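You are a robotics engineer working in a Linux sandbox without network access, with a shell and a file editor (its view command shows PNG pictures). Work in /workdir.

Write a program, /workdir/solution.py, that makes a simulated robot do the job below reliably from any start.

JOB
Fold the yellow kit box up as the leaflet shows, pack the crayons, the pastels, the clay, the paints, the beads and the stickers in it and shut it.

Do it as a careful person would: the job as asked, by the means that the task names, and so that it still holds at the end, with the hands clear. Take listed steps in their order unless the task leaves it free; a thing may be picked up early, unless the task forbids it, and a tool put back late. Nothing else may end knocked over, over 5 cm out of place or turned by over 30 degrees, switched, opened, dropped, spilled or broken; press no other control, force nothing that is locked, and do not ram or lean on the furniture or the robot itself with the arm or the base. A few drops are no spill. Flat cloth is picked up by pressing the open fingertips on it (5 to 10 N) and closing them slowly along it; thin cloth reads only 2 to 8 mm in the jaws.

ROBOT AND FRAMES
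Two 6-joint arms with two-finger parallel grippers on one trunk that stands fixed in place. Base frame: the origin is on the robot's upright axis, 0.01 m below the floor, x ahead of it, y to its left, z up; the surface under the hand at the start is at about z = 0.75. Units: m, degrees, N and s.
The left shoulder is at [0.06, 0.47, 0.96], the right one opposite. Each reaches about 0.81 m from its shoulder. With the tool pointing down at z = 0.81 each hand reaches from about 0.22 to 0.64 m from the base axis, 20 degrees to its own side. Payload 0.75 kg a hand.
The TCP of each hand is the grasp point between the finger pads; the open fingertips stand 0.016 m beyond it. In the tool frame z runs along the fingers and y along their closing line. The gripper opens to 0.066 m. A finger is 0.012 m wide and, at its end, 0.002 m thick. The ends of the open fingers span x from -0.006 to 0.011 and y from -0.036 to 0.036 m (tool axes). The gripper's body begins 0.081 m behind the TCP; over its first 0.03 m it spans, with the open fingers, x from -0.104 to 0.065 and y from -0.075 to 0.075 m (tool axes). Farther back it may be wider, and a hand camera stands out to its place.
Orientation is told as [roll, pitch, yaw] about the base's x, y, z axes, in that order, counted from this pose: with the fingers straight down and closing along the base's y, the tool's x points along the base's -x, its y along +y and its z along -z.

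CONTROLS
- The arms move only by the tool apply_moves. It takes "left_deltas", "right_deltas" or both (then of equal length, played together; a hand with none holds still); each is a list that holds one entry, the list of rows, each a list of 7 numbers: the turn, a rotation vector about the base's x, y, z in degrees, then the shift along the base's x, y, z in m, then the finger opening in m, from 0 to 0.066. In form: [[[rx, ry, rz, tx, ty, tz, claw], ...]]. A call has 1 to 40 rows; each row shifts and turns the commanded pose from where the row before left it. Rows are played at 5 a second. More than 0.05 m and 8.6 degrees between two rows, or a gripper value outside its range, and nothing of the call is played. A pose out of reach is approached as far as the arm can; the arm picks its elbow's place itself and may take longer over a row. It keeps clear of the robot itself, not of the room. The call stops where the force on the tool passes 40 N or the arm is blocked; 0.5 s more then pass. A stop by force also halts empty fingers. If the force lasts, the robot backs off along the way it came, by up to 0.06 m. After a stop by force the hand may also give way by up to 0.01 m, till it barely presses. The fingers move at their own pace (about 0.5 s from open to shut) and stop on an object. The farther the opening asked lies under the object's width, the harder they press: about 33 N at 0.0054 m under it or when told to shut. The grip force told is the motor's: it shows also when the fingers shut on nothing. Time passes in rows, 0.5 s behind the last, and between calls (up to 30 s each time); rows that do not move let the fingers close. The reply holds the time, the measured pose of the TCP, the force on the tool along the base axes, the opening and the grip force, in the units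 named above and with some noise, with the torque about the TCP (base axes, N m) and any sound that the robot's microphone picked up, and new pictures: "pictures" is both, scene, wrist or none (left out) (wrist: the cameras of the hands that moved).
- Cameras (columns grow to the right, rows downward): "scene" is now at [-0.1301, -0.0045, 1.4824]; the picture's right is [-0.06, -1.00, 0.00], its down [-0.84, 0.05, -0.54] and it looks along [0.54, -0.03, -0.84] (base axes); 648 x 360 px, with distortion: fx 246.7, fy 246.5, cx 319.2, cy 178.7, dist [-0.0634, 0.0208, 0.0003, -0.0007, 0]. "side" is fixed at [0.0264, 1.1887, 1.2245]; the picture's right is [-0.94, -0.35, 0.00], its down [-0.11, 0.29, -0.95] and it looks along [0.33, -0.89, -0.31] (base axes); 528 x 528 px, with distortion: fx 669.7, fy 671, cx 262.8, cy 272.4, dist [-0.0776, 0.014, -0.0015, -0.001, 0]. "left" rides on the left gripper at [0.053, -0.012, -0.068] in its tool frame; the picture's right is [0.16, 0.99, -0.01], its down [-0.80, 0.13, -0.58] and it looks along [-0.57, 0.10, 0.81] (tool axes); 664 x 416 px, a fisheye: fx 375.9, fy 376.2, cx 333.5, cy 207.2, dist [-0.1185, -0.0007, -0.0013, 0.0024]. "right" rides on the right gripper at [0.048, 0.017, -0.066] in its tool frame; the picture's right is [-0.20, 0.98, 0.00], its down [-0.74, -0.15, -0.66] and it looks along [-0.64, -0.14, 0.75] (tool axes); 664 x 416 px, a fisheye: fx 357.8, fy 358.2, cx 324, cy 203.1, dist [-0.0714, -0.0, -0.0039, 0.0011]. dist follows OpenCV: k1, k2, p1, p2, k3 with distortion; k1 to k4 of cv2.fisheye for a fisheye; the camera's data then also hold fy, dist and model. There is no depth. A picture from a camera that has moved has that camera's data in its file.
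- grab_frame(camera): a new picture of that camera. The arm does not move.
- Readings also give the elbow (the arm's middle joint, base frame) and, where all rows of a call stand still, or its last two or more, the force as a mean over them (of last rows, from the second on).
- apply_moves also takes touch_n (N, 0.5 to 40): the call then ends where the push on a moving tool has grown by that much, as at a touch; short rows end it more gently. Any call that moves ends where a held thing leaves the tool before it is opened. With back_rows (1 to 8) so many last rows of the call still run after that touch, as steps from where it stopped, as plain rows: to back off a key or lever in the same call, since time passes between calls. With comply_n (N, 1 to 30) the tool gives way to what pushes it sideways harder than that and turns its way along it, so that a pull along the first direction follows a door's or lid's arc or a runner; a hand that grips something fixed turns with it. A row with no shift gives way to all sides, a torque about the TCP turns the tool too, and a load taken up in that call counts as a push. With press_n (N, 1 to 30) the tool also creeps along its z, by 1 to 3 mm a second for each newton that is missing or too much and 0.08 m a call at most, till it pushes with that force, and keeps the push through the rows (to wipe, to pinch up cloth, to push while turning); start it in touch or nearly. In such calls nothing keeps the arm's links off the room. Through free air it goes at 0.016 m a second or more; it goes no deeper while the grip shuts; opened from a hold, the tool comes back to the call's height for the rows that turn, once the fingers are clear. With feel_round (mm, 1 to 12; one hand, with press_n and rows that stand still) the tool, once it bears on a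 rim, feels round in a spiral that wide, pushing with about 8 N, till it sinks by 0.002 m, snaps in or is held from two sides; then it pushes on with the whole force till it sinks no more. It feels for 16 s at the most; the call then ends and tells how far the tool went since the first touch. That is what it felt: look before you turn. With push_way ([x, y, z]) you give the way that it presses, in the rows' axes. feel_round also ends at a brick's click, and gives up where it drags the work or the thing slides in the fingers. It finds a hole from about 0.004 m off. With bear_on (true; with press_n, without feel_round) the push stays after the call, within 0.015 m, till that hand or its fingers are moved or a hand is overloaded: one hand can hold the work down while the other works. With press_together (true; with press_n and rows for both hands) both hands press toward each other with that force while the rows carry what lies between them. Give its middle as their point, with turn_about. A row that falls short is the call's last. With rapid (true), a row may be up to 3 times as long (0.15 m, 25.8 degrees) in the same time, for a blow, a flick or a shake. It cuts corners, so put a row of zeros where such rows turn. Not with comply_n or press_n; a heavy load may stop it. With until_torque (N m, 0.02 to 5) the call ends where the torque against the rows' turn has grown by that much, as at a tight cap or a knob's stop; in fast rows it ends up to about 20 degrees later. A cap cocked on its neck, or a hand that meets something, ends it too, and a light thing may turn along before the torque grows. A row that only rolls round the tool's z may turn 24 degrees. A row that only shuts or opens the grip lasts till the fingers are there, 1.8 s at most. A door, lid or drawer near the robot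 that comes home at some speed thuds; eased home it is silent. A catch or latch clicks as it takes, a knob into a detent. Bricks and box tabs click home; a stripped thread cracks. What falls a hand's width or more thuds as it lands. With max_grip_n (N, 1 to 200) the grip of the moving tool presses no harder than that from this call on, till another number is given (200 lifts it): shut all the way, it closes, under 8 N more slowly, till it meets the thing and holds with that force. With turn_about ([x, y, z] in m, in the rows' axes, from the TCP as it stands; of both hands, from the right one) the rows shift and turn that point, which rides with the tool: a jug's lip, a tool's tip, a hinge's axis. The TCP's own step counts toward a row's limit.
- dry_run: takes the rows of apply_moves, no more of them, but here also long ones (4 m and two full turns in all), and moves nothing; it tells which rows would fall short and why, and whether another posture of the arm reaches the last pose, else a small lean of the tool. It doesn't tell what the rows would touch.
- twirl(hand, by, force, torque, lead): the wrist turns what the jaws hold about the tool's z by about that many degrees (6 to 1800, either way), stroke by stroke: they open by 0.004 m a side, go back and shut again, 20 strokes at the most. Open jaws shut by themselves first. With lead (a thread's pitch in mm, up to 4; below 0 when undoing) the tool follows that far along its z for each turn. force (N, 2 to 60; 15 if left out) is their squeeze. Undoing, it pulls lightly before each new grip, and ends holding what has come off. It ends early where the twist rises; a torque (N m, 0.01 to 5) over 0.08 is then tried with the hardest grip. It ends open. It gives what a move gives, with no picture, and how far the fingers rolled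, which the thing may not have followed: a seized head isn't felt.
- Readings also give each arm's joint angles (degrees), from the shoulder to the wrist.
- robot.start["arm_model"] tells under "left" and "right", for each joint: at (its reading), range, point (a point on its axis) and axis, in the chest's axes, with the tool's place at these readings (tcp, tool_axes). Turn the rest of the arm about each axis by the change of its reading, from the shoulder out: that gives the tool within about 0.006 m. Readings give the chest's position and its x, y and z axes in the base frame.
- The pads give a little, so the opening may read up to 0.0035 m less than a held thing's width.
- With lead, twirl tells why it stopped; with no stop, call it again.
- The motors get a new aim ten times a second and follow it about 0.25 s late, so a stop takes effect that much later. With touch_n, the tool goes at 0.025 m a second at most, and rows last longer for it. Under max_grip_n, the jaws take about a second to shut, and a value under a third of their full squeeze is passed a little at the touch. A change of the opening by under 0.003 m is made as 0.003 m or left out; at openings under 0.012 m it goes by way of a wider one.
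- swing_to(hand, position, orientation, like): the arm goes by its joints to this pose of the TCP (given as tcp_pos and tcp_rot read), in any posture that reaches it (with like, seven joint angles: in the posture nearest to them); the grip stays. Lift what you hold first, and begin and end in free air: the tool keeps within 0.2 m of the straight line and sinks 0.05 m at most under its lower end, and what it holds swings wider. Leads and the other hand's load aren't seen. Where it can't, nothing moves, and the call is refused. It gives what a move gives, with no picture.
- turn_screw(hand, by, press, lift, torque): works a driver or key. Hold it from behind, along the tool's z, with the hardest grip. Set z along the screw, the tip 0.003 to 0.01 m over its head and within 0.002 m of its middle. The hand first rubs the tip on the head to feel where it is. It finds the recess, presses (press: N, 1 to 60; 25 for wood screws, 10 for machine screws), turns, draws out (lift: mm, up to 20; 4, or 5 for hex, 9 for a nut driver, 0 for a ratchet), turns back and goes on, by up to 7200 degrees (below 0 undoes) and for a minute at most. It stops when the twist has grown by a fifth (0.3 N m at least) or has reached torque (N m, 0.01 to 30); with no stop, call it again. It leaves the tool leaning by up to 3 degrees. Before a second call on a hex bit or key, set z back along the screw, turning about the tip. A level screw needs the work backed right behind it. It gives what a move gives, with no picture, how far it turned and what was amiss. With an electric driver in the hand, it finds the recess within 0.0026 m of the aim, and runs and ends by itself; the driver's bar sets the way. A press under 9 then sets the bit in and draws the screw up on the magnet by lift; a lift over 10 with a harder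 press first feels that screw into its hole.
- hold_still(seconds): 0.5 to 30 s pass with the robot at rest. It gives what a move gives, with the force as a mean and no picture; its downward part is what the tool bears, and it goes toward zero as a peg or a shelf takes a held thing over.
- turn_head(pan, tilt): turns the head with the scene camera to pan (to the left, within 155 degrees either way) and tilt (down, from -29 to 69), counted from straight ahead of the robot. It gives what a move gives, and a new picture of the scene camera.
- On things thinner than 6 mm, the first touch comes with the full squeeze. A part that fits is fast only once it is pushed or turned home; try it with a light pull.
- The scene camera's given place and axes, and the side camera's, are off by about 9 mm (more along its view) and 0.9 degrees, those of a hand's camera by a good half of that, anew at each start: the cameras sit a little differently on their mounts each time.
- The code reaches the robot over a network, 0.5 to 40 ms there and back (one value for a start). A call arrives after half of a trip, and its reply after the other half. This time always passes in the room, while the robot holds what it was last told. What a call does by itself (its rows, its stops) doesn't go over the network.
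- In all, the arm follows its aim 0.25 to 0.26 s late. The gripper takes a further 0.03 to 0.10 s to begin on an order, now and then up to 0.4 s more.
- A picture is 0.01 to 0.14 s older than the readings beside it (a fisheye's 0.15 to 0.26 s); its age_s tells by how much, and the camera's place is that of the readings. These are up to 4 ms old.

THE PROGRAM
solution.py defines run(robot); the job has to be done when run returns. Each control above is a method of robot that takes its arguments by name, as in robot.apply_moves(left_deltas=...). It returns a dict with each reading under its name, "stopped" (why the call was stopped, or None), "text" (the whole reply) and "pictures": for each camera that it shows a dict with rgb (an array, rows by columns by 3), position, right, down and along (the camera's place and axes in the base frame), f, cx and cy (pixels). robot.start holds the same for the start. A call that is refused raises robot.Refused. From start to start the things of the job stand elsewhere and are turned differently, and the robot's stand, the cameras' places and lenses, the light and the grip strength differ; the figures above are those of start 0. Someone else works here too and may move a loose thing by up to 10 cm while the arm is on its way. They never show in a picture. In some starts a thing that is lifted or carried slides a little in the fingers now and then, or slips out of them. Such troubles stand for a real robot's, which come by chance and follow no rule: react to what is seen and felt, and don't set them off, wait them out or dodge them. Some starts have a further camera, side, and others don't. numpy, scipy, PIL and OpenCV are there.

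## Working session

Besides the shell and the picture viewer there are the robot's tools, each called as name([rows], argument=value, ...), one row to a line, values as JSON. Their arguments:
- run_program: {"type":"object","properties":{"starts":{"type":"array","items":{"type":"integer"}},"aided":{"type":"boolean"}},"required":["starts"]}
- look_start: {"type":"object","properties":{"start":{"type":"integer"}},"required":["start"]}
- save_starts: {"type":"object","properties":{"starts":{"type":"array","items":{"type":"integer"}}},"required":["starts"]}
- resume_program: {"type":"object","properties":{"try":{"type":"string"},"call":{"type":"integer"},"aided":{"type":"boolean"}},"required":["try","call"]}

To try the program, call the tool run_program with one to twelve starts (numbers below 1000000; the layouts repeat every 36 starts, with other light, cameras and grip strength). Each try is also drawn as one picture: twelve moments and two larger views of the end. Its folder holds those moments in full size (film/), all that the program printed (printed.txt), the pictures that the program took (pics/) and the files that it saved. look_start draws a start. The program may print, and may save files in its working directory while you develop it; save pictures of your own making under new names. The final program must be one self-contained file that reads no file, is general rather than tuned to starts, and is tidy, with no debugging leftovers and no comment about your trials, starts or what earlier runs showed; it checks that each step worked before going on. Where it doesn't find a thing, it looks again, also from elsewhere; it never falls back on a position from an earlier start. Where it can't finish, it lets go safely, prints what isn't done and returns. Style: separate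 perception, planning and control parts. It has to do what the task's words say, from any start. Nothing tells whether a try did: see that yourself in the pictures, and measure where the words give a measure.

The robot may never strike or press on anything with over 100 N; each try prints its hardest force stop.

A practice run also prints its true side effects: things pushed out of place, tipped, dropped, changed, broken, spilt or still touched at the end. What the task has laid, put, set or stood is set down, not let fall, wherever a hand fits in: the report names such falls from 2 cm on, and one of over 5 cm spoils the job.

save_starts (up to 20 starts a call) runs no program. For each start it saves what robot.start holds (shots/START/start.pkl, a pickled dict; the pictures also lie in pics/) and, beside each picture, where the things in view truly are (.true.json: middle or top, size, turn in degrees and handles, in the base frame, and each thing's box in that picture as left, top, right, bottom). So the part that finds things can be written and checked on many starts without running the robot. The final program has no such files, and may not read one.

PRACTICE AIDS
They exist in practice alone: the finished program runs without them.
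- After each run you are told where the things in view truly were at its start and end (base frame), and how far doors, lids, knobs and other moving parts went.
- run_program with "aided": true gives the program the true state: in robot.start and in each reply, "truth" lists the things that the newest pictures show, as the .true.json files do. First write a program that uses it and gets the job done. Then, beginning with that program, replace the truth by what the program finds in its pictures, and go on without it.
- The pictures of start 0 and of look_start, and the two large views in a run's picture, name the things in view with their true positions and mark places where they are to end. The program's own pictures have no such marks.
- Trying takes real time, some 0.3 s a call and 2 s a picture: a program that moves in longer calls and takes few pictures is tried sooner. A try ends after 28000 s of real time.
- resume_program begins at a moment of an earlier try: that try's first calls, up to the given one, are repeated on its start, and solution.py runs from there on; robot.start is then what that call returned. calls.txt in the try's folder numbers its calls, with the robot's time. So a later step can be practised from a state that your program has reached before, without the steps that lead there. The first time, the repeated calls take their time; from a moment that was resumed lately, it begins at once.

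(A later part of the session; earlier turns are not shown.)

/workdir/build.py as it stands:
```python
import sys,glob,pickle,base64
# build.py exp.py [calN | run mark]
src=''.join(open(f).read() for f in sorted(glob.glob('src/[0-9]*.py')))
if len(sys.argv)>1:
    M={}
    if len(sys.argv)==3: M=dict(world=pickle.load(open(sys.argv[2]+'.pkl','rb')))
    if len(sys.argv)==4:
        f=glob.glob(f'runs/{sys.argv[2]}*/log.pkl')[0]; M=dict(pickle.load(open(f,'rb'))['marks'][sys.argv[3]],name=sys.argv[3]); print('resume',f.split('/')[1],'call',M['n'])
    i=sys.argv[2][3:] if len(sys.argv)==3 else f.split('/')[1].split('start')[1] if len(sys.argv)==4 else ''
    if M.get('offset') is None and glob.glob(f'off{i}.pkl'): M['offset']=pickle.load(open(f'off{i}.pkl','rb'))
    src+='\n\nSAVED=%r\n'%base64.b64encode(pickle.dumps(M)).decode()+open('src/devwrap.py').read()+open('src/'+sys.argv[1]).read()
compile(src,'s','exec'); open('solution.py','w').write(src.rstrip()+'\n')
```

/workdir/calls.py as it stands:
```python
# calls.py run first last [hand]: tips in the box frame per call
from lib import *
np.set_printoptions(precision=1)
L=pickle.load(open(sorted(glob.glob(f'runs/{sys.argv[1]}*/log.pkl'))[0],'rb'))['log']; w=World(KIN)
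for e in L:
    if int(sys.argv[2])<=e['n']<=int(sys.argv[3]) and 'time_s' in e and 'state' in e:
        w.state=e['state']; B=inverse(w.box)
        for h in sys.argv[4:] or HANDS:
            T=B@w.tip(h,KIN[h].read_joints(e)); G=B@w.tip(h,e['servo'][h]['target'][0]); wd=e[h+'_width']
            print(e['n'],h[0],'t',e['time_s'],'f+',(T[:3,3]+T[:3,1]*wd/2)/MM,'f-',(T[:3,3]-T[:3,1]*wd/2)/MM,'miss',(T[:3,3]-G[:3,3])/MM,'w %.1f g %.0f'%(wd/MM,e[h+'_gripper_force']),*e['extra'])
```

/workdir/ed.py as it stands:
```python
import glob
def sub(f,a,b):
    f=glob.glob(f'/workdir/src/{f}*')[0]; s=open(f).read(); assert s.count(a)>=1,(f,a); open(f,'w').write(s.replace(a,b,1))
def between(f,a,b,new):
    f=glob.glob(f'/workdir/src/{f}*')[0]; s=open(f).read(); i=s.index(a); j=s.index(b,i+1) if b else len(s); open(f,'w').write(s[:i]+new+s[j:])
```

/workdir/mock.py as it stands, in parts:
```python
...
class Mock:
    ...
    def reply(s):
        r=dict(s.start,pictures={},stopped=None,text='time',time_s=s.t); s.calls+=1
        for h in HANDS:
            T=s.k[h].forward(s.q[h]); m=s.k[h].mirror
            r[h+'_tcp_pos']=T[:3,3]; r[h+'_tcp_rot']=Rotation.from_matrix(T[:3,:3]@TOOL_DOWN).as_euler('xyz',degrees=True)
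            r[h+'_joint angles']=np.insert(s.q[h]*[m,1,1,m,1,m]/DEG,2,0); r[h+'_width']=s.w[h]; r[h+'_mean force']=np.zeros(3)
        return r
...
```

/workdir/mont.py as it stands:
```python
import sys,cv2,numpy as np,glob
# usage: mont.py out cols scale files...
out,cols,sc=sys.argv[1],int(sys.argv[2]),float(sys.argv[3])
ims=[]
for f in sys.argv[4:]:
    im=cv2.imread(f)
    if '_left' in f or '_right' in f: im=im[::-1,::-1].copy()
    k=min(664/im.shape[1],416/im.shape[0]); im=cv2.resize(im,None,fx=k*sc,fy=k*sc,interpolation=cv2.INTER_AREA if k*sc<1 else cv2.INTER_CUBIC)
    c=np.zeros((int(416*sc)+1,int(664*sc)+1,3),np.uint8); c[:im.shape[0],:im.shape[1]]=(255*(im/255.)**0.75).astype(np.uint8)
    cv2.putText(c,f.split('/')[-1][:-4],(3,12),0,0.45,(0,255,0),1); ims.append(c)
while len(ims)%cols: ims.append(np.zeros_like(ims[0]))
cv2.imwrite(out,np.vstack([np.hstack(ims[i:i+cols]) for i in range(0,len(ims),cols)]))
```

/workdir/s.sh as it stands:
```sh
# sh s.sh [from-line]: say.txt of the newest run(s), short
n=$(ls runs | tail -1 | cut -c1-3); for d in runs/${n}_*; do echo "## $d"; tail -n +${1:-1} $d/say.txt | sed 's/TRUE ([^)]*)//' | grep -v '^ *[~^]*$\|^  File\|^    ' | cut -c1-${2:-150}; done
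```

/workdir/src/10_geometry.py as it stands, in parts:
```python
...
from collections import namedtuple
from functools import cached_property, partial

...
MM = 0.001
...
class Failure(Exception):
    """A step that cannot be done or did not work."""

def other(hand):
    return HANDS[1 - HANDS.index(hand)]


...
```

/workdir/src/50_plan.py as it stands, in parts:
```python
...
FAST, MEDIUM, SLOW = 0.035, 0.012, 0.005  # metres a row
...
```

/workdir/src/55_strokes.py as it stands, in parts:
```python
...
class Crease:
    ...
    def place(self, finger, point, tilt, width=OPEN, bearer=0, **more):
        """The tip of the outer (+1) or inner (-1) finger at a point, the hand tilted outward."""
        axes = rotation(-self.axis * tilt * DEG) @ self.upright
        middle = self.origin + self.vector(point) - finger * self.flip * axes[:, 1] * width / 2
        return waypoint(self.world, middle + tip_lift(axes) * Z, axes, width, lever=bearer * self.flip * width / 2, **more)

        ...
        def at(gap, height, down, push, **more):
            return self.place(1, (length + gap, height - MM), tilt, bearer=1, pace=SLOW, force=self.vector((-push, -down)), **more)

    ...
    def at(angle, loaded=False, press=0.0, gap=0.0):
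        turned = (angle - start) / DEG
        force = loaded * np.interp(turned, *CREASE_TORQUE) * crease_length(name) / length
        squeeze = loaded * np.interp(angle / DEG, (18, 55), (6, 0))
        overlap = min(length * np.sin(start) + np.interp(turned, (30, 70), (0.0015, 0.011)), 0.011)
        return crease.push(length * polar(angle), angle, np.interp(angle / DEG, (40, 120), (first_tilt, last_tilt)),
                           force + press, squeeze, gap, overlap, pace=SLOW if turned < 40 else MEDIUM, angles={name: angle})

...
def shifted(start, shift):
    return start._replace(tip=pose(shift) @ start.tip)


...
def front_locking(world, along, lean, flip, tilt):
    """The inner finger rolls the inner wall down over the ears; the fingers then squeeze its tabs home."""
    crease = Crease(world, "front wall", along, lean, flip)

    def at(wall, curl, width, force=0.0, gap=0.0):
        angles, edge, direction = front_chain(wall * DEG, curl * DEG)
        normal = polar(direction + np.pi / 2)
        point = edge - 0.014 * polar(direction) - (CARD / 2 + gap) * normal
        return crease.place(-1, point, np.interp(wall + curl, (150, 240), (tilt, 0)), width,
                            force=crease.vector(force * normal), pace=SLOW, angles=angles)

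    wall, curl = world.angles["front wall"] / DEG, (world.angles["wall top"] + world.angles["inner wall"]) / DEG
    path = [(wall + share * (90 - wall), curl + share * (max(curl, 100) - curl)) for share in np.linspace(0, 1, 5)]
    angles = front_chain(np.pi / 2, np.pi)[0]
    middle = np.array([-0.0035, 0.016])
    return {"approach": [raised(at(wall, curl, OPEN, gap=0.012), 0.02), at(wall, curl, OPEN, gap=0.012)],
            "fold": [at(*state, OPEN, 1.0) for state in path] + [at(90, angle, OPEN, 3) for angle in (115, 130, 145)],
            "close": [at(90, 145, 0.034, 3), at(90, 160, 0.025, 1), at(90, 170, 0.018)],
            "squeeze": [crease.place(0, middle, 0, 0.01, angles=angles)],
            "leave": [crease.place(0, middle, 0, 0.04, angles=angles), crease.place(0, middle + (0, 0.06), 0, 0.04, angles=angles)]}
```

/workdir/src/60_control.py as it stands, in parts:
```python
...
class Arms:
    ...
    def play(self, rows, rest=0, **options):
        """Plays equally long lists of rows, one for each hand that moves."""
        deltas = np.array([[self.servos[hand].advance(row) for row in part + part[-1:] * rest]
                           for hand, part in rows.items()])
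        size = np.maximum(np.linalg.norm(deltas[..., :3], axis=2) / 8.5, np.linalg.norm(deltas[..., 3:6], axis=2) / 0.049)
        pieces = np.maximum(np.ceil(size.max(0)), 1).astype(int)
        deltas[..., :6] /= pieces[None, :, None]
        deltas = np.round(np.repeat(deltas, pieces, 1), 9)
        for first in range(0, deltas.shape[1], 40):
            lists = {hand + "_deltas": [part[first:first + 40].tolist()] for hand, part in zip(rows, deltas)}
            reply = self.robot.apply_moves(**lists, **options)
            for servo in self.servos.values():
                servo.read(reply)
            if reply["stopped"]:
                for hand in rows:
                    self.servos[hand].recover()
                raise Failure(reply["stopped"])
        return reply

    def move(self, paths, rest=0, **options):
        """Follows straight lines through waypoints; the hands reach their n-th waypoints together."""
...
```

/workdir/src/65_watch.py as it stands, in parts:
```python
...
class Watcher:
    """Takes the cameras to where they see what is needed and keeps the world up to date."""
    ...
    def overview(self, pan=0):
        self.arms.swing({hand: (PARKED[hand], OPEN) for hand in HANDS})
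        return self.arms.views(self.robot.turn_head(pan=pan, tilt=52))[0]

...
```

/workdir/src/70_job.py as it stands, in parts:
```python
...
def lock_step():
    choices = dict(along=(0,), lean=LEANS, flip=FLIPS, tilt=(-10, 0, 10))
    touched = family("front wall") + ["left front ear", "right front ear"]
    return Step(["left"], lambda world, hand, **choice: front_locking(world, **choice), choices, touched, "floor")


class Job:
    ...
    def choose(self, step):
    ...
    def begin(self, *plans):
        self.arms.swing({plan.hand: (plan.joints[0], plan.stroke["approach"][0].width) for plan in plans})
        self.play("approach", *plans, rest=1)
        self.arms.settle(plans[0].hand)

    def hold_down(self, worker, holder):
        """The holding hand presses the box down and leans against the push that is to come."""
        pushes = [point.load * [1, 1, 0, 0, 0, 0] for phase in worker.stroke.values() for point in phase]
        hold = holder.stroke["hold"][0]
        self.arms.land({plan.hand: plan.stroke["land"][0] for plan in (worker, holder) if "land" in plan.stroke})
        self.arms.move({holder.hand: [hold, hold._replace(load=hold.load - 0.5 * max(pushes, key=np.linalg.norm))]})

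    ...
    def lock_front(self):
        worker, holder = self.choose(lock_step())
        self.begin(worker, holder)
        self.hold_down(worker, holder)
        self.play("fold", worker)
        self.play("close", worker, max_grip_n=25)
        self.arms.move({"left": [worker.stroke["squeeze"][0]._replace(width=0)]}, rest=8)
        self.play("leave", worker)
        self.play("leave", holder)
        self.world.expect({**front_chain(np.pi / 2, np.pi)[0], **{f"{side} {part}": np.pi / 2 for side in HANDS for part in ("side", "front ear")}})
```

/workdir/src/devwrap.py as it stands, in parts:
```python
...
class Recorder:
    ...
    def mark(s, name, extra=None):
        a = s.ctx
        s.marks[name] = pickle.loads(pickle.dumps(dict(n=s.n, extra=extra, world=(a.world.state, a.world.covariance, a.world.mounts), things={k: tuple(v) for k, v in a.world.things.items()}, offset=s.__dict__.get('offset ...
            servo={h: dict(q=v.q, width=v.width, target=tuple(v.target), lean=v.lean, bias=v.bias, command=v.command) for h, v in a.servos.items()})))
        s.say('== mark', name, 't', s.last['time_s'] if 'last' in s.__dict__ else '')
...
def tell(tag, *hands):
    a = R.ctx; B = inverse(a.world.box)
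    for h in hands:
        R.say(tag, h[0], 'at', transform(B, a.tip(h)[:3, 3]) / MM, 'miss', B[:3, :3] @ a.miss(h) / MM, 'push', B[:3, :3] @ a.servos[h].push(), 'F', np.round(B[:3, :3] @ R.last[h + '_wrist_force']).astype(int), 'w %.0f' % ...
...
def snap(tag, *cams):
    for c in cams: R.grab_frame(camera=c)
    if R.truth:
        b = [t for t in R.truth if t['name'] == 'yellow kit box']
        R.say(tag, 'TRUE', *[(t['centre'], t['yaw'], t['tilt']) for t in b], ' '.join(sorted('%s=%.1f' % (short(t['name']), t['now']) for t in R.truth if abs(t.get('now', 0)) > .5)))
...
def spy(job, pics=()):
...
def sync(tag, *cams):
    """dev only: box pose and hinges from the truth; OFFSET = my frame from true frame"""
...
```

resume_program(try="031_start9", call=105, aided=true)

```text
start 9: the program ran to its end; ended at 277 s after 46 calls; force stops 0; side effects: kit box is still touched; kit box front is still touched; kit box inner is still touched; picture: runs/034_start9/film.png
truly, at the start (base frame, m): yellow kit box middle [0.421, 0.06, 0.745], turned -173.0 degrees; crayons middle [0.346, -0.393, 0.752], turned -129.0 degrees; yellow kit box inside top [0.421, 0.058, 0.746], turned -173.0 degrees; pastels middle [0.629, -0.228, 0.753], turned -126.0 degrees; clay middle [0.633, -0.349, 0.754], turned -35.0 degrees; paints middle [0.657, 0.436, 0.753], turned -178.0 degrees; beads middle [0.622, 0.316, 0.754], turned -177.0 degrees; stickers middle [0.562, 0.41, 0.751], turned 159.0 degrees; yellow kit box right front ear middle [0.286, 0.161, 0.745], turned to -0.0 degrees (shut 90.0, open 0.0); yellow kit box front wall middle [0.407, 0.176, 0.745], turned to -0.0 degrees (shut 90.0, open 0.0); yellow kit box wall top middle [0.403, 0.204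, 0.745], turned to -0.0 degrees (shut 90.0, open 0.0); yellow kit box right side middle [0.3, 0.045, 0.745], turned to 0.0 degrees (shut 90.0, open 0.0); yellow kit box inner wall middle [0.4, 0.232, 0.745], turned to 0.0 degrees (shut 90.0, open 0.0); yellow kit box left front ear middle [0.527, 0.191, 0.745], turned to -0.0 degrees (shut 90.0, open 0.0); yellow kit box right back ear middle [0.315, -0.071, 0.745], turned to 0.0 degrees (shut 90.0, open 0.0); yellow kit box left side middle [0.542, 0.075, 0.745], turned to 0.0 degrees (shut 90.0, open 0.0)
truly, at the end (base frame, m): yellow kit box middle [0.422, 0.064, 0.745], turned -171.0 degrees; crayons middle [0.346, -0.393, 0.752], turned -129.0 degrees; yellow kit box inside top [0.423, 0.062, 0.746], turned -171.0 degrees; pastels middle [0.629, -0.228, 0.753], turned -126.0 degrees; clay middle [0.633, -0.349, 0.754], turned -35.0 degrees; paints middle [0.657, 0.436, 0.753], turned -178.0 degrees; beads middle [0.622, 0.316, 0.754], turned -177.0 degrees; stickers middle [0.562, 0.41, 0.751], turned 159.0 degrees; yellow kit box inner wall middle [0.41, 0.142, 0.772], turned to 76.8 degrees (shut 90.0, open 0.0); yellow kit box wall top middle [0.409, 0.152, 0.795], turned to 86.8 degrees (shut 90.0, open 0.0); yellow kit box front wall middle [0.408, 0.155, 0.77], turned to 88.7 degrees (shut 90.0, open 0.0); yellow kit box back wall middle [0.44, -0.051, 0.745], turned to 0.0 degrees (shut 90.0, open 0.0); yellow kit box left front ear middle [0.475, 0.162, 0.771], turned to 89.5 degrees (shut 90.0, open 0.0); yellow kit box right front ear middle [0.342, 0.141, 0.771], turned to 89.5 degrees (shut 90.0, open 0.0); yellow kit box right back ear middle [0.341, -0.066, 0.77], turned to -6.9 degrees (shut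 90.0, open 0.0); yellow kit box right side middle [0.327, 0.049, 0.77], turned to 88.9 degrees (shut 90.0, open 0.0)
truly, parts that move: yellow kit box right front ear turns from 90 (shut) to 0 (open) degrees: -0 at the start, -0 to 111.1 on the way, 89.5 at the end; yellow kit box front wall turns from 90 (shut) to 0 (open) degrees: -0 at the start, -0 to 88.7 on the way, 88.7 at the end; yellow kit box wall top turns from 90 (shut) to 0 (open) degrees: -0 at the start, -0 to 86.8 on the way, 86.8 at the end; yellow kit box right side turns from 90 (shut) to 0 (open) degrees: 0 at the start, 0 to 91.2 on the way, 88.9 at the end; yellow kit box inner wall turns from 90 (shut) to 0 (open) degrees: 0 at the start, 0 to 76.8 on the way, 76.8 at the end; yellow kit box left front ear turns from 90 (shut) to 0 (open) degrees: -0 at the start, -0 to 96.6 on the way, 89.5 at the end; yellow kit box right back ear turns from 90 (shut) to 0 (open) degrees: 0 at the start, -6.9 to 0 on the way, -6.9 at the end; yellow kit box left side turns from 90 (shut) to 0 (open) degrees: 0 at the start, 0 to 90.9 on the way, 90.9 at the end
```

```bash
cd /workdir && sh s.sh
```

```text
## runs/034_start9
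[105] plan l 0.11 [0, 0, 1, 20] r 0.23 [0.0, 0.06, 28, 25, 180]
[115] rise 7.7 in 0.9
[125] f1  fw=40.7 iw=31.4 lbe=-15.3 lfe=82.2 rbe=-6.9 rfe=79.4 wt=45.2
[125] == mark f1 t 257.4
[125] plan l 0.01 [0, 0, 1, 10] r 0.20 [0.0, 0.06, 28, 25, 180]
[132] [40.7 38.3]  fw=40.8 iw=31.4 lfe=82.2 rbe=-6.9 rfe=79.4 rs=83.8 wt=46.5 miss [ 1.4  0.7 -1.1] F [-7.0, 5.2, 2.1]
[134] [53.  41.2]  fw=51.5 iw=31.5 lfe=83.2 rbe=-6.9 rfe=81.0 rs=81.9 wt=50.8 miss [ 1.1 -1.2 -1.2] F [-8.2, 5.7, 0.8]
[136] [65.3 44.2]  fw=60.5 iw=33.9 lfe=84.6 rbe=-6.9 rfe=82.9 rs=80.9 wt=56.2 miss [ 0.7 -2.7 -0.8] F [-7.7, 6.6, 1.6]
[138] [77.7 47.1]  fw=70.5 iw=36.8 lfe=86.3 rbe=-6.9 rfe=93.0 rs=80.9 wt=61.9 miss [ 0.5 -2.1 -1. ] F [-7.4, 7.5, 2.9]
[140] [90. 50.]  fw=84.0 iw=39.2 lfe=96.6 rbe=-6.9 rfe=111.1 rs=86.0 wt=61.8 miss [ 0.2 -1.1  0.7] F [-7.1, 6.9, 5.6]
[142] [90.  57.5]  fw=83.8 iw=50.7 lfe=88.8 rbe=-6.9 rfe=88.9 rs=86.5 wt=65.2 miss [ 0.3 -1.1  0.4] F [-5.7, 3.5, 4.9]
[144] [90. 65.]  fw=85.1 iw=60.7 lfe=89.1 rbe=-6.9 rfe=89.1 rs=87.7 wt=67.9 miss [0.2 0.3 0.3] F [-6.1, 2.7, 4.4]
[146] [90.  72.5]  fw=86.4 iw=71.3 lfe=89.3 rbe=-6.9 rfe=89.3 rs=88.4 wt=69.5 miss [0.2 2.3 0.4] F [-0.8, -3.3, 3.1]
[148] [90.  72.5]  fw=87.8 iw=72.5 lfe=89.5 rbe=-6.9 rfe=89.5 rs=89.0 wt=81.2 miss [-0.3 -5.  -2.4] F [-5.2, 3.2, 3.6]
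[150] [90. 80.]  fw=88.2 iw=73.7 lfe=89.5 rbe=-6.9 rfe=89.5 rs=89.0 wt=83.8 miss [-0.4  0.6  1.1] F [-5.1, 4.2, 6.8]
[151]    ! ['stopped in row 1 (left hand): the held thing left the tool; the commanded pose is now the measured one']
[151] ); sync('f2', 'left', 'right'); R.mark('f2')
<run_path>.Failure: stopped in row 1 (left hand): the held thing left the tool; the commanded pose is now the measured one
```

```bash
cd /workdir && python3 calls.py 034_start9 147 151 left | cut -c1-120; python3 - <<'EOF'
from ed import *
sub('55','''            "close": [at(90, 145, 0.034, 3), at(90, 160, 0.025, 1), at(90, 170, 0.018)],
            "squeeze": [crease.place(0, middle, 0, 0.01, angles=angles)],''','''            "close": [at(90, 150, 0.034, 2), crease.place(0, middle - (0.003, 0), 0, 0.02, pace=SLOW, angles=angles)],
            "squeeze": [crease.place(0, middle, 0, 0, angles=angles)],''')
sub('70','''        self.play("close", worker, max_grip_n=25)
        self.arms.move({"left": [worker.stroke["squeeze"][0]._replace(width=0)]}, rest=8)
''','''        for phase in ("close", "squeeze", "squeeze"):
            with suppress(Slip):
                self.play(phase, worker, max_grip_n=30, rest=5)
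''')
sub('60','raise Failure(reply["stopped"])','raise (Slip if "left the tool" in reply["stopped"] else Failure)(reply["stopped"])')
sub('10','def other(','''class Slip(Failure):
    """What the jaws held has given way or slipped out."""


def other(''')
sub('10','from functools','from contextlib import suppress\nfrom functools')
EOF
head -16 src/10_geometry.py
cat > src/e12.py <<'EOF'
def experiment(a, w):
    j = spy(Job(a), ('fold', 'close', 'squeeze'))
    j.lock_front(); sync('f2', 'left', 'right'); R.mark('f2')
    Watcher(a).overview(); sync('f3', 'scene')
EOF
python3 build.py e12.py 034_start9 f1 && python3 mock.py 9
```

```text
147 l t 274.4 f+ [  -0.1 -104.3   25.2] f- [ -0.5 -69.7  25.3] miss [-0.3 -5.  -2.4] w 34.6 g 1
149 l t 275.1 f+ [ -0.3 -96.5  23.8] f- [ -0.5 -71.4  23.8] miss [-0.4  0.6  1.1] w 25.1 g 1
151 l t 276.5 f+ [ -0.5 -92.   22.2] f- [ -0.5 -74.1  22.3] miss [-0.5  3.3  1.9] w 17.9 g 6 stopped in row 1 (left hand
"""Folds the yellow kit box, packs the six packs into it and shuts it."""
import itertools
from collections import namedtuple
from contextlib import suppress
from functools import cached_property, partial

import cv2
import numpy as np
from scipy.optimize import least_squares
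from scipy.spatial.distance import cdist
from scipy.spatial.transform import Rotation

# ======================================================================================
# Geometry
# ======================================================================================
DEG = np.pi / 180
resume 034_start9 call 125
ok time 28 calls 16 pics 7
```

resume_program(try="034_start9", call=125, aided=true)

```text
start 9: the program ran to its end; ended at 286 s after 22 calls; force stops 0; side effects: none; picture: runs/035_start9/film.png
truly, at the start (base frame, m): yellow kit box middle [0.421, 0.06, 0.745], turned -173.0 degrees; crayons middle [0.346, -0.393, 0.752], turned -129.0 degrees; yellow kit box inside top [0.421, 0.058, 0.746], turned -173.0 degrees; pastels middle [0.629, -0.228, 0.753], turned -126.0 degrees; clay middle [0.633, -0.349, 0.754], turned -35.0 degrees; paints middle [0.657, 0.436, 0.753], turned -178.0 degrees; beads middle [0.622, 0.316, 0.754], turned -177.0 degrees; stickers middle [0.562, 0.41, 0.751], turned 159.0 degrees; yellow kit box right front ear middle [0.286, 0.161, 0.745], turned to -0.0 degrees (shut 90.0, open 0.0); yellow kit box front wall middle [0.407, 0.176, 0.745], turned to -0.0 degrees (shut 90.0, open 0.0); yellow kit box wall top middle [0.403, 0.204, 0.745], turned to -0.0 degrees (shut 90.0, open 0.0); yellow kit box right side middle [0.3, 0.045, 0.745], turned to 0.0 degrees (shut 90.0, open 0.0); yellow kit box inner wall middle [0.4, 0.232, 0.745], turned to 0.0 degrees (shut 90.0, open 0.0); yellow kit box left front ear middle [0.527, 0.191, 0.745], turned to -0.0 degrees (shut 90.0, open 0.0); yellow kit box right back ear middle [0.315, -0.071, 0.745], turned to 0.0 degrees (shut 90.0, open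 0.0); yellow kit box left side middle [0.542, 0.075, 0.745], turned to 0.0 degrees (shut 90.0, open 0.0)
truly, at the end (base frame, m): yellow kit box middle [0.422, 0.063, 0.745], turned -171.0 degrees; crayons middle [0.346, -0.393, 0.752], turned -129.0 degrees; yellow kit box inside top [0.422, 0.062, 0.747], turned -171.0 degrees; pastels middle [0.629, -0.228, 0.753], turned -126.0 degrees; clay middle [0.633, -0.349, 0.754], turned -35.0 degrees; paints middle [0.657, 0.436, 0.753], turned -178.0 degrees; beads middle [0.622, 0.316, 0.754], turned -177.0 degrees; stickers middle [0.562, 0.41, 0.751], turned 159.0 degrees; yellow kit box wall top middle [0.403, 0.185, 0.787], turned to 45.3 degrees (shut 90.0, open 0.0); yellow kit box lid flap middle [0.474, -0.268, 0.745], turned to 0.0 degrees (shut 90.0, open 0.0); yellow kit box inner wall middle [0.406, 0.162, 0.8], turned to 62.1 degrees (shut 90.0, open 0.0); yellow kit box left front ear middle [0.476, 0.164, 0.772], turned to 84.5 degrees (shut 90.0, open 0.0); yellow kit box front wall middle [0.405, 0.17, 0.765], turned to 51.0 degrees (shut 90.0, open 0.0); yellow kit box lid middle [0.457, -0.162, 0.745], turned to -0.0 degrees (shut 90.0, open 0.0); yellow kit box right front ear middle [0.338, 0.144, 0.773], turned to 82.4 degrees (shut 90.0, open 0.0); yellow kit box right lid wing middle [0.347, -0.183, 0.745], turned to 0.0 degrees (shut 90.0, open 0.0)
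truly, parts that move: yellow kit box right front ear turns from 90 (shut) to 0 (open) degrees: -0 at the start, -0 to 94.4 on the way, 82.4 at the end; yellow kit box front wall turns from 90 (shut) to 0 (open) degrees: -0 at the start, -0 to 90 on the way, 51 at the end; yellow kit box wall top turns from 90 (shut) to 0 (open) degrees: -0 at the start, -0 to 83.8 on the way, 45.3 at the end; yellow kit box right side turns from 90 (shut) to 0 (open) degrees: 0 at the start, 0 to 91.2 on the way, 84 at the end; yellow kit box inner wall turns from 90 (shut) to 0 (open) degrees: 0 at the start, 0 to 109.5 on the way, 62.1 at the end; yellow kit box left front ear turns from 90 (shut) to 0 (open) degrees: -0 at the start, -0 to 93.1 on the way, 84.5 at the end; yellow kit box right back ear turns from 90 (shut) to 0 (open) degrees: 0 at the start, -6.9 to 0 on the way, -6.9 at the end; yellow kit box left side turns from 90 (shut) to 0 (open) degrees: 0 at the start, 0 to 90.9 on the way, 90.9 at the end
```

```bash
cd /workdir && sh s.sh; cat last.sh; sh last.sh 3 0.6 6 >/dev/null
```

```text
## runs/035_start9
[125] plan l 0.01 [0, 0, 1, 10] r 0.20 [0.0, 0.06, 28, 25, 180]
[133] fold l at [ -0.1 -96.6  28.1] miss [-0.1  1.3  0.6] push [-0.4 -1.9 -3.3] F [2 2 3] w 66
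[134] fold  fw=86.3 iw=74.1 lfe=89.3 rbe=-6.9 rfe=89.3 rs=88.5 wt=68.1
[135] close l at [  1.  -82.4  18.8] miss [1.  2.6 1.3] push [-0.1 -0.6 -1. ] F [0 2 5] w 20
[136] close  fw=88.6 iw=79.3 lbe=-15.3 lfe=89.5 rbe=-6.9 rfe=89.5 rs=88.9 wt=83.8
[137] squeeze l at [  0.6 -86.6  20. ] miss [0.6 1.4 2.5] push [ 0.  -0.3 -2.1] F [-6  8  0] w 8
[138] squeeze  fw=90.0 iw=109.5 lbe=-15.3 lfe=89.6 rbe=-6.9 rfe=89.6 rs=88.4 wt=70.6
[139] squeeze l at [  0.6 -86.6  20. ] miss [0.6 1.4 2.5] push [ 0.  -0.3 -2.1] F [-6  8  1] w 8
[140] squeeze  fw=89.9 iw=109.5 lbe=-15.3 lfe=89.6 rbe=-6.9 rfe=89.6 rs=88.4 wt=70.6
[144] f2  fw=51.0 iw=62.1 lbe=-15.3 lfe=84.5 rbe=-6.9 rfe=82.5 wt=45.3
[144] == mark f2 t 280.6
[147] f3  fw=51.0 iw=62.1 lfe=84.5 rfe=82.4 wt=45.3
# last.sh [cols scale]: say.txt + montage of the newest run
d=$(ls -d runs/* | tail -1); echo $d; cat $d/say.txt; python3 mont.py v/m.png ${1:-3} ${2:-0.7} $(ls $d/pics/*.png | grep -v /000_ | tail -${3:-12})
```

View /workdir/v/m.png

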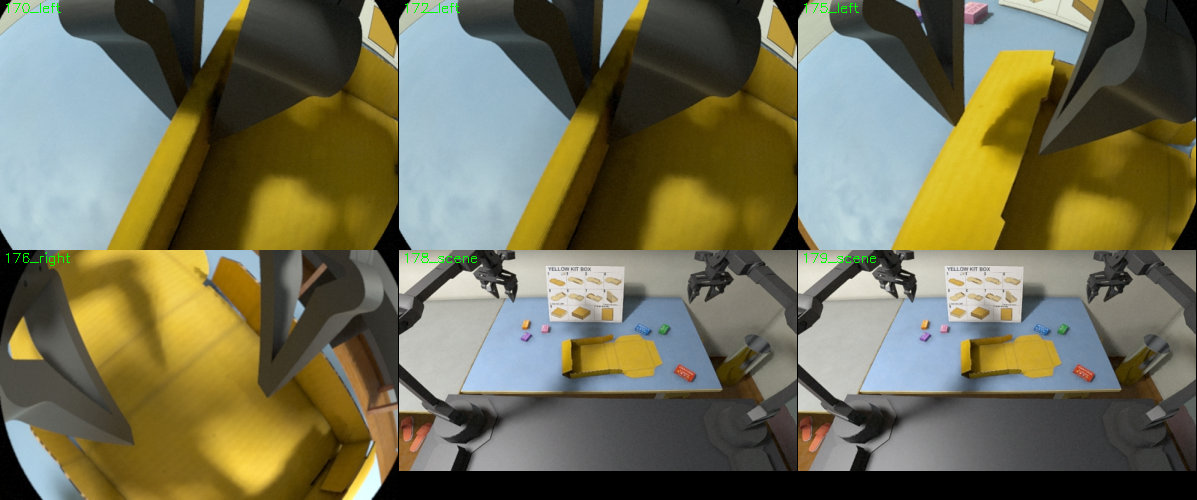

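```bash
cd /workdir && cat > src/e12.py <<'EOF'
def experiment(a, w):
    j = spy(Job(a), ('close',))
    W, H = j.choose(lock_step()); j.begin(W, H); j.hold_down(W, H); j.play('fold', W); j.play('close', W)
    s = W.stroke['squeeze'][0]
    for g, dz, f in ((6, 0, 0), (6, 3, 6), (12, 4, 12), (20, 5, 18), (28, 6, 24)):
        with suppress(Failure): a.move({'left': [shifted(s, -dz * MM * Z)._replace(load=np.r_[0, 0, -f, 0, 0, 0])]}, rest=8, max_grip_n=g)
        tell('g%d' % g, 'left'); snap('', 'left')
    a.move({'left': [s]}); j.play('leave', W); j.play('leave', H)
    sync('f2', 'left', 'right'); R.mark('f2')
    Watcher(a).overview(); sync('f3', 'scene')
EOF
python3 build.py e12.py 034_start9 f1 && python3 mock.py 9
```

```text
resume 034_start9 call 125
ok time 36 calls 20 pics 9
```

resume_program(try="034_start9", call=125, aided=true)

```text
start 9: the program ran to its end; ended at 293 s after 26 calls; force stops 0; side effects: none; picture: runs/036_start9/film.png
truly, at the start (base frame, m): yellow kit box middle [0.421, 0.06, 0.745], turned -173.0 degrees; crayons middle [0.346, -0.393, 0.752], turned -129.0 degrees; yellow kit box inside top [0.421, 0.058, 0.746], turned -173.0 degrees; pastels middle [0.629, -0.228, 0.753], turned -126.0 degrees; clay middle [0.633, -0.349, 0.754], turned -35.0 degrees; paints middle [0.657, 0.436, 0.753], turned -178.0 degrees; beads middle [0.622, 0.316, 0.754], turned -177.0 degrees; stickers middle [0.562, 0.41, 0.751], turned 159.0 degrees; yellow kit box right front ear middle [0.286, 0.161, 0.745], turned to -0.0 degrees (shut 90.0, open 0.0); yellow kit box front wall middle [0.407, 0.176, 0.745], turned to -0.0 degrees (shut 90.0, open 0.0); yellow kit box wall top middle [0.403, 0.204, 0.745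], turned to -0.0 degrees (shut 90.0, open 0.0); yellow kit box right side middle [0.3, 0.045, 0.745], turned to 0.0 degrees (shut 90.0, open 0.0); yellow kit box inner wall middle [0.4, 0.232, 0.745], turned to 0.0 degrees (shut 90.0, open 0.0); yellow kit box left front ear middle [0.527, 0.191, 0.745], turned to -0.0 degrees (shut 90.0, open 0.0); yellow kit box right back ear middle [0.315, -0.071, 0.745], turned to 0.0 degrees (shut 90.0, open 0.0); yellow kit box left side middle [0.542, 0.075, 0.745], turned to 0.0 degrees (shut 90.0, open 0.0)
truly, at the end (base frame, m): yellow kit box middle [0.422, 0.064, 0.745], turned -171.0 degrees; crayons middle [0.346, -0.393, 0.752], turned -129.0 degrees; yellow kit box inside top [0.422, 0.062, 0.747], turned -171.0 degrees; pastels middle [0.629, -0.228, 0.753], turned -126.0 degrees; clay middle [0.633, -0.349, 0.754], turned -35.0 degrees; paints middle [0.657, 0.436, 0.753], turned -178.0 degrees; beads middle [0.622, 0.316, 0.754], turned -177.0 degrees; stickers middle [0.562, 0.41, 0.751], turned 159.0 degrees; yellow kit box inner wall middle [0.406, 0.163, 0.802], turned to 56.2 degrees (shut 90.0, open 0.0); yellow kit box wall top middle [0.403, 0.185, 0.787], turned to 45.4 degrees (shut 90.0, open 0.0); yellow kit box lid flap middle [0.474, -0.267, 0.745], turned to 0.0 degrees (shut 90.0, open 0.0); yellow kit box left front ear middle [0.476, 0.165, 0.772], turned to 84.4 degrees (shut 90.0, open 0.0); yellow kit box front wall middle [0.405, 0.17, 0.765], turned to 51.0 degrees (shut 90.0, open 0.0); yellow kit box lid middle [0.457, -0.161, 0.745], turned to -0.0 degrees (shut 90.0, open 0.0); yellow kit box right front ear middle [0.338, 0.144, 0.773], turned to 82.3 degrees (shut 90.0, open 0.0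); yellow kit box right lid wing middle [0.348, -0.182, 0.745], turned to 0.0 degrees (shut 90.0, open 0.0)
truly, parts that move: yellow kit box right front ear turns from 90 (shut) to 0 (open) degrees: -0 at the start, -0 to 89.8 on the way, 82.3 at the end; yellow kit box front wall turns from 90 (shut) to 0 (open) degrees: -0 at the start, -0 to 89.8 on the way, 51 at the end; yellow kit box wall top turns from 90 (shut) to 0 (open) degrees: -0 at the start, -0 to 81.9 on the way, 45.4 at the end; yellow kit box right side turns from 90 (shut) to 0 (open) degrees: 0 at the start, 0 to 89.1 on the way, 83.8 at the end; yellow kit box inner wall turns from 90 (shut) to 0 (open) degrees: 0 at the start, 0 to 108 on the way, 56.2 at the end; yellow kit box left front ear turns from 90 (shut) to 0 (open) degrees: -0 at the start, -0 to 89.6 on the way, 84.4 at the end; yellow kit box right back ear turns from 90 (shut) to 0 (open) degrees: 0 at the start, -6.9 to 0 on the way, -6.9 at the end; yellow kit box left side turns from 90 (shut) to 0 (open) degrees: 0 at the start, 0 to 0 on the way, 0 at the end
```

```bash
cd /workdir && sh s.sh
```

```text
## runs/036_start9
[125] plan l 0.01 [0, 0, 1, 10] r 0.20 [0.0, 0.06, 28, 25, 180]
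[132] close l at [  0.4 -81.9  19.1] miss [0.4 3.1 1.6] push [ 0.1 -0.7 -1.1] F [-1  3  6] w 20
[133] close  fw=88.5 iw=81.6 lfe=89.5 rbe=-6.9 rfe=89.5 rs=89.1 wt=81.5
[134] g6 l at [  0.7 -82.9  18.5] miss [0.7 5.1 1. ] push [-0.3 -0.6 -1.2] F [-8 12 -3] w 18
[135]   fw=88.7 iw=84.2 lfe=89.5 rbe=-6.9 rfe=89.5 rs=89.0 wt=81.9
[136] g6 l at [  0.9 -82.5  16.6] miss [0.9 5.5 2.1] push [-0.1 -1.1 -7.5] F [-4  8 12] w 18
[137]   fw=88.7 iw=84.4 lfe=89.5 rbe=-6.9 rfe=89.5 rs=89.0 wt=81.9
[138] g12 l at [  1.  -82.5  16.2] miss [1.  5.5 2.7] push [ -0.4  -0.7 -14.3] F [ 2  0 20] w 18
[139]   fw=88.7 iw=84.8 lfe=89.5 rbe=-6.9 rfe=89.5 rs=88.9 wt=81.6
[140] g20 l at [  0.8 -82.5  16.1] miss [0.8 5.5 3.6] push [ -0.8  -0.1 -21.6] F [-4  7 27] w 16
[141]   fw=88.8 iw=87.8 lfe=89.5 rbe=-6.9 rfe=89.5 rs=88.9 wt=79.7
[142] g28 l at [  0.7 -83.3  15.8] miss [0.7 4.7 4.3] push [ -0.7  -0.  -28.1] F [-1  3 32] w 15
[143]   fw=89.0 iw=94.2 lfe=89.5 rbe=-6.9 rfe=89.5 rs=88.4 wt=75.9
[148] f2  fw=51.0 iw=56.2 lbe=-15.3 lfe=84.4 rbe=-6.9 rfe=82.3 wt=45.4
[148] == mark f2 t 287.2
[151] f3  fw=51.0 iw=56.2 lfe=84.4 rfe=82.3 wt=45.4
```

```bash
cd /workdir && sed -n 1,75p src/40_vision.py; sed -n 120,207p src/45_estimate.py
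```

```text
# ======================================================================================
# Perception: pictures
# ======================================================================================
Pack = namedtuple("Pack", "size hue saturation")
PACKS = {"crayons": Pack(MM * np.array([87, 51.5, 18]), 5, 0.68), "pastels": Pack(MM * np.array([75, 43, 19]), 214, 0.62),
         "clay": Pack(MM * np.array([70, 36, 21]), 128, 0.56), "paints": Pack(MM * np.array([62, 32, 18]), 27, 0.7),
         "beads": Pack(MM * np.array([48, 36, 21]), 333, 0.42), "stickers": Pack(MM * np.array([52, 40, 16]), 272, 0.42)}
COLOURS = [*PACKS, "table", "card", "grey", "dark"]


def tint(hue, saturation):
    return saturation * np.exp(1j * DEG * hue)


class View:
    """One picture with its lens and the state of the arms when it was taken."""

    def __init__(self, camera, picture, joints, widths):
        self.camera, self.lens, self.joints, self.widths = camera, picture, joints, widths
        self.rgb = cv2.GaussianBlur(np.asarray(picture["rgb"], np.float32), (0, 0), 0.8)
        self.brightness = self.rgb.mean(2)
        self.warmth = self.rgb[..., 0] - self.rgb[..., 2]
        self.yellowness = self.warmth / (3 * self.brightness + 30)
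        left, _, right = np.linalg.svd(np.stack([picture[axis] for axis in ("right", "down", "along")], 1))
        self.given_pose = pose(picture["position"], left @ right)

    @cached_property
    def chroma(self):
        """Each pixel's saturation and hue as one complex number."""
        hue, saturation, _ = cv2.split(cv2.cvtColor(self.rgb / 255, cv2.COLOR_RGB2HSV))
        return tint(hue, saturation)

    @cached_property
    def tints(self):
        """The chroma of each of COLOURS in this picture's light."""
        hue, saturation = np.angle(self.chroma, deg=True) % 360, np.abs(self.chroma)

        def typical(first, last, least, default):
            chosen = (hue > first) & (hue < last) & (saturation > least) & (self.brightness > 55)
            return (np.median(hue[chosen]), np.median(saturation[chosen])) if chosen.mean() > 0.01 else default

        table, card = typical(140, 245, 0.13, (200, 0.3)), typical(34, 65, 0.45, (44, 0.68))
        tints = {name: tint(pack.hue, pack.saturation) for name, pack in PACKS.items()}
        tints.update(table=tint(table[0], min(table[1], 0.48)), card=tint(*card), grey=0)
        tints.update(pastels=tint(214, max(0.58, abs(tints["table"]) + 0.26)), paints=tint(card[0] - 15, card[1]))
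        return tints

    @cached_property
    def labels(self):
        """For each pixel, the number of the nearest of COLOURS."""
        nearest = np.argmin([np.abs(self.chroma - each) for each in self.tints.values()], 0)
        return np.where(self.rgb.max(2) > 33, nearest, COLOURS.index("dark"))

    def mask(self, *colours):
        return np.isin(self.labels, [COLOURS.index(colour) for colour in colours]).astype(np.float32)

    def pixels(self, local):
        """Where points given in the camera's frame show in the picture."""
        k = self.lens["dist"]
        if self.lens["model"] == "fisheye":
            radius = np.hypot(local[..., 0], local[..., 1]) + 1e-12
            angle = np.minimum(np.arctan2(radius, local[..., 2]), 1.5)
            square = angle ** 2
            scale = angle * (1 + square * (k[0] + square * (k[1] + square * (k[2] + square * k[3])))) / radius
            x, y = local[..., 0] * scale, local[..., 1] * scale
        else:
            depth = np.maximum(local[..., 2], 1e-3)
            a, b = local[..., 0] / depth, local[..., 1] / depth
            square = np.minimum(a * a + b * b, 4)
            scale = 1 + square * (k[0] + square * (k[1] + square * k[4]))
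            x = a * scale + 2 * k[2] * a * b + k[3] * (square + 2 * a * a)
            y = b * scale + k[2] * (square + 2 * b * b) + 2 * k[3] * a * b
        return np.stack([self.lens["f"] * x + self.lens["cx"], self.lens["fy"] * y + self.lens["cy"]], -1)

    def project(self, eye, points):
                scale = 50 if guessed else reach / 3
                weighted = slopes.T / (1 + (errors / scale) ** 2)
                information += weighted @ slopes
                pull += weighted @ errors
                agreeing.append(int(np.sum(np.abs(errors) < 1.2)))
            step = np.linalg.solve(information, pull)
            self.state += step[:size]
            slack += step[size:].reshape(-1, 6)
        self.covariance = np.linalg.inv(information)[:size, :size]
        return agreeing


def match_outline(view, eye, poses, reach):
    """Finds the cut edges where the card shows against the table."""
    frames = poses[EDGE_OWNERS]
    points = np.einsum("nij,nj->ni", frames[:, :3, :3], EDGE_POINTS) + frames[:, :3, 3]
    outwards = np.einsum("nij,nj->ni", frames[:, :3, :3], EDGE_OUTWARDS)
    faces, sight = frames[:, :3, 2], eye[:3, 3] - points
    towards = np.sign(np.sum(faces * sight, 1)) * np.where(np.sum(outwards * sight, 1) > 0, -0.2, 0.5)
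    points = points + faces * CARD * towards[:, None]
    pixels, normals = view.edge_pixels(eye, points, np.cross(faces, outwards), outwards)
    profiles = Profiles(pixels, normals, reach)
    card, table = profiles.flanks(view.yellowness)
    inside, outside = profiles.flanks(view.brightness)
    allowed = ((card > 0.14) & (table < 0.06) & (inside > 45) & (outside > 40)
               & (outside > 0.45 * inside) & (inside > 0.55 * outside))
    found, offsets = profiles.peak(-profiles.slope(view.warmth), allowed)
    found &= ~SLIT
    return points[found], EDGE_OWNERS[found], (pixels + normals * offsets[:, None])[found], normals[found]


SLIT = (np.abs(np.abs(EDGE_POINTS[:, 0]) - 0.0985) < 0.002) & (np.abs(EDGE_POINTS[:, 1]) < 0.146)


def card_evidence(view, blur):
    """+1 where the picture shows card, -1 where it shows something else that is lit, else 0."""
    evidence = np.where(view.brightness > 45, np.where(view.yellowness > 0.14, 1, -1), 0)
    return cv2.GaussianBlur(evidence.astype(np.float32), (0, 0), blur)


def outline_probes():
    """Points just inside and just outside the flat blank, and the evidence expected at them."""
    points, outwards = EDGE_POINTS[~SLIT][::4], EDGE_OUTWARDS[~SLIT][::4]
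    return np.r_[points - 0.01 * outwards, points + 0.01 * outwards], np.repeat([1.0, -1.0], len(points))


def plan_pixels(view, eye, height):
    """Where the cells of a level plan of the table show in a picture."""
    return view.project(eye, np.dstack([PLAN, np.full(PLAN.shape[:2], height)]))


def search_plan(plan, probes, expected, yaws):
    """Where a pattern of probes best finds what it expects: (score, x, y, yaw)."""
    best = (-np.inf,)
    for yaw in DEG * np.array(yaws):
        kernel = np.zeros((201, 201), np.float32)
        cells = np.round((probes @ rotation(Z * yaw).T)[:, :2] / CELL).astype(int) + 100
        np.add.at(kernel, tuple(cells.T), expected / len(expected))
        scores = cv2.filter2D(plan, -1, kernel, borderType=cv2.BORDER_CONSTANT)
        best = max(best, (scores.max(), *PLAN[np.unravel_index(np.argmax(scores), scores.shape)], yaw))
    return best


def search_blank(view, eye):
    """Rough place of the flat blank on the table: (score, x, y, yaw)."""
    plan = sample(card_evidence(view, 1), plan_pixels(view, eye, TABLE_GUESS))
    return search_plan(plan, *outline_probes(), range(0, 360, 2))


def align_to_blank(view, eye):
    """A camera's pose in the frame of the flat blank, from a guess that may be degrees off."""
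    probes, expected = outline_probes()
    turns = DEG * np.mgrid[-12:13, -12:13, -8:9:2].reshape(3, -1).T
    pixels = view.pixels(transform(inverse(eye), probes) @ Rotation.from_rotvec(turns).as_matrix())
    eye = eye @ pose(axes=rotation(turns[np.argmax(sample(card_evidence(view, 3), pixels) @ expected)]))
    flat = np.tile(np.eye(4), (len(PANELS), 1, 1))
    damping = np.diag(np.repeat([1 * DEG, 5 * MM], 3) ** -2.0)
    for reach in (16, 16, 12, 12, 8, 8, 5, 3):
        points, _, seen, normals = match_outline(view, eye, flat, reach)
        pixels = view.project(eye, points)
        errors = np.sum((seen - pixels) * normals, 1)
        slopes = np.stack([np.sum((view.project(eye @ small_pose(step), points) - pixels) * normals, 1)
                           for step in 1e-6 * np.eye(6)], 1) / 1e-6
        weighted = slopes.T / (1 + (2 * errors / reach) ** 2)
        eye = eye @ small_pose(np.linalg.solve(weighted @ slopes + damping, weighted @ errors))
    return eye
```

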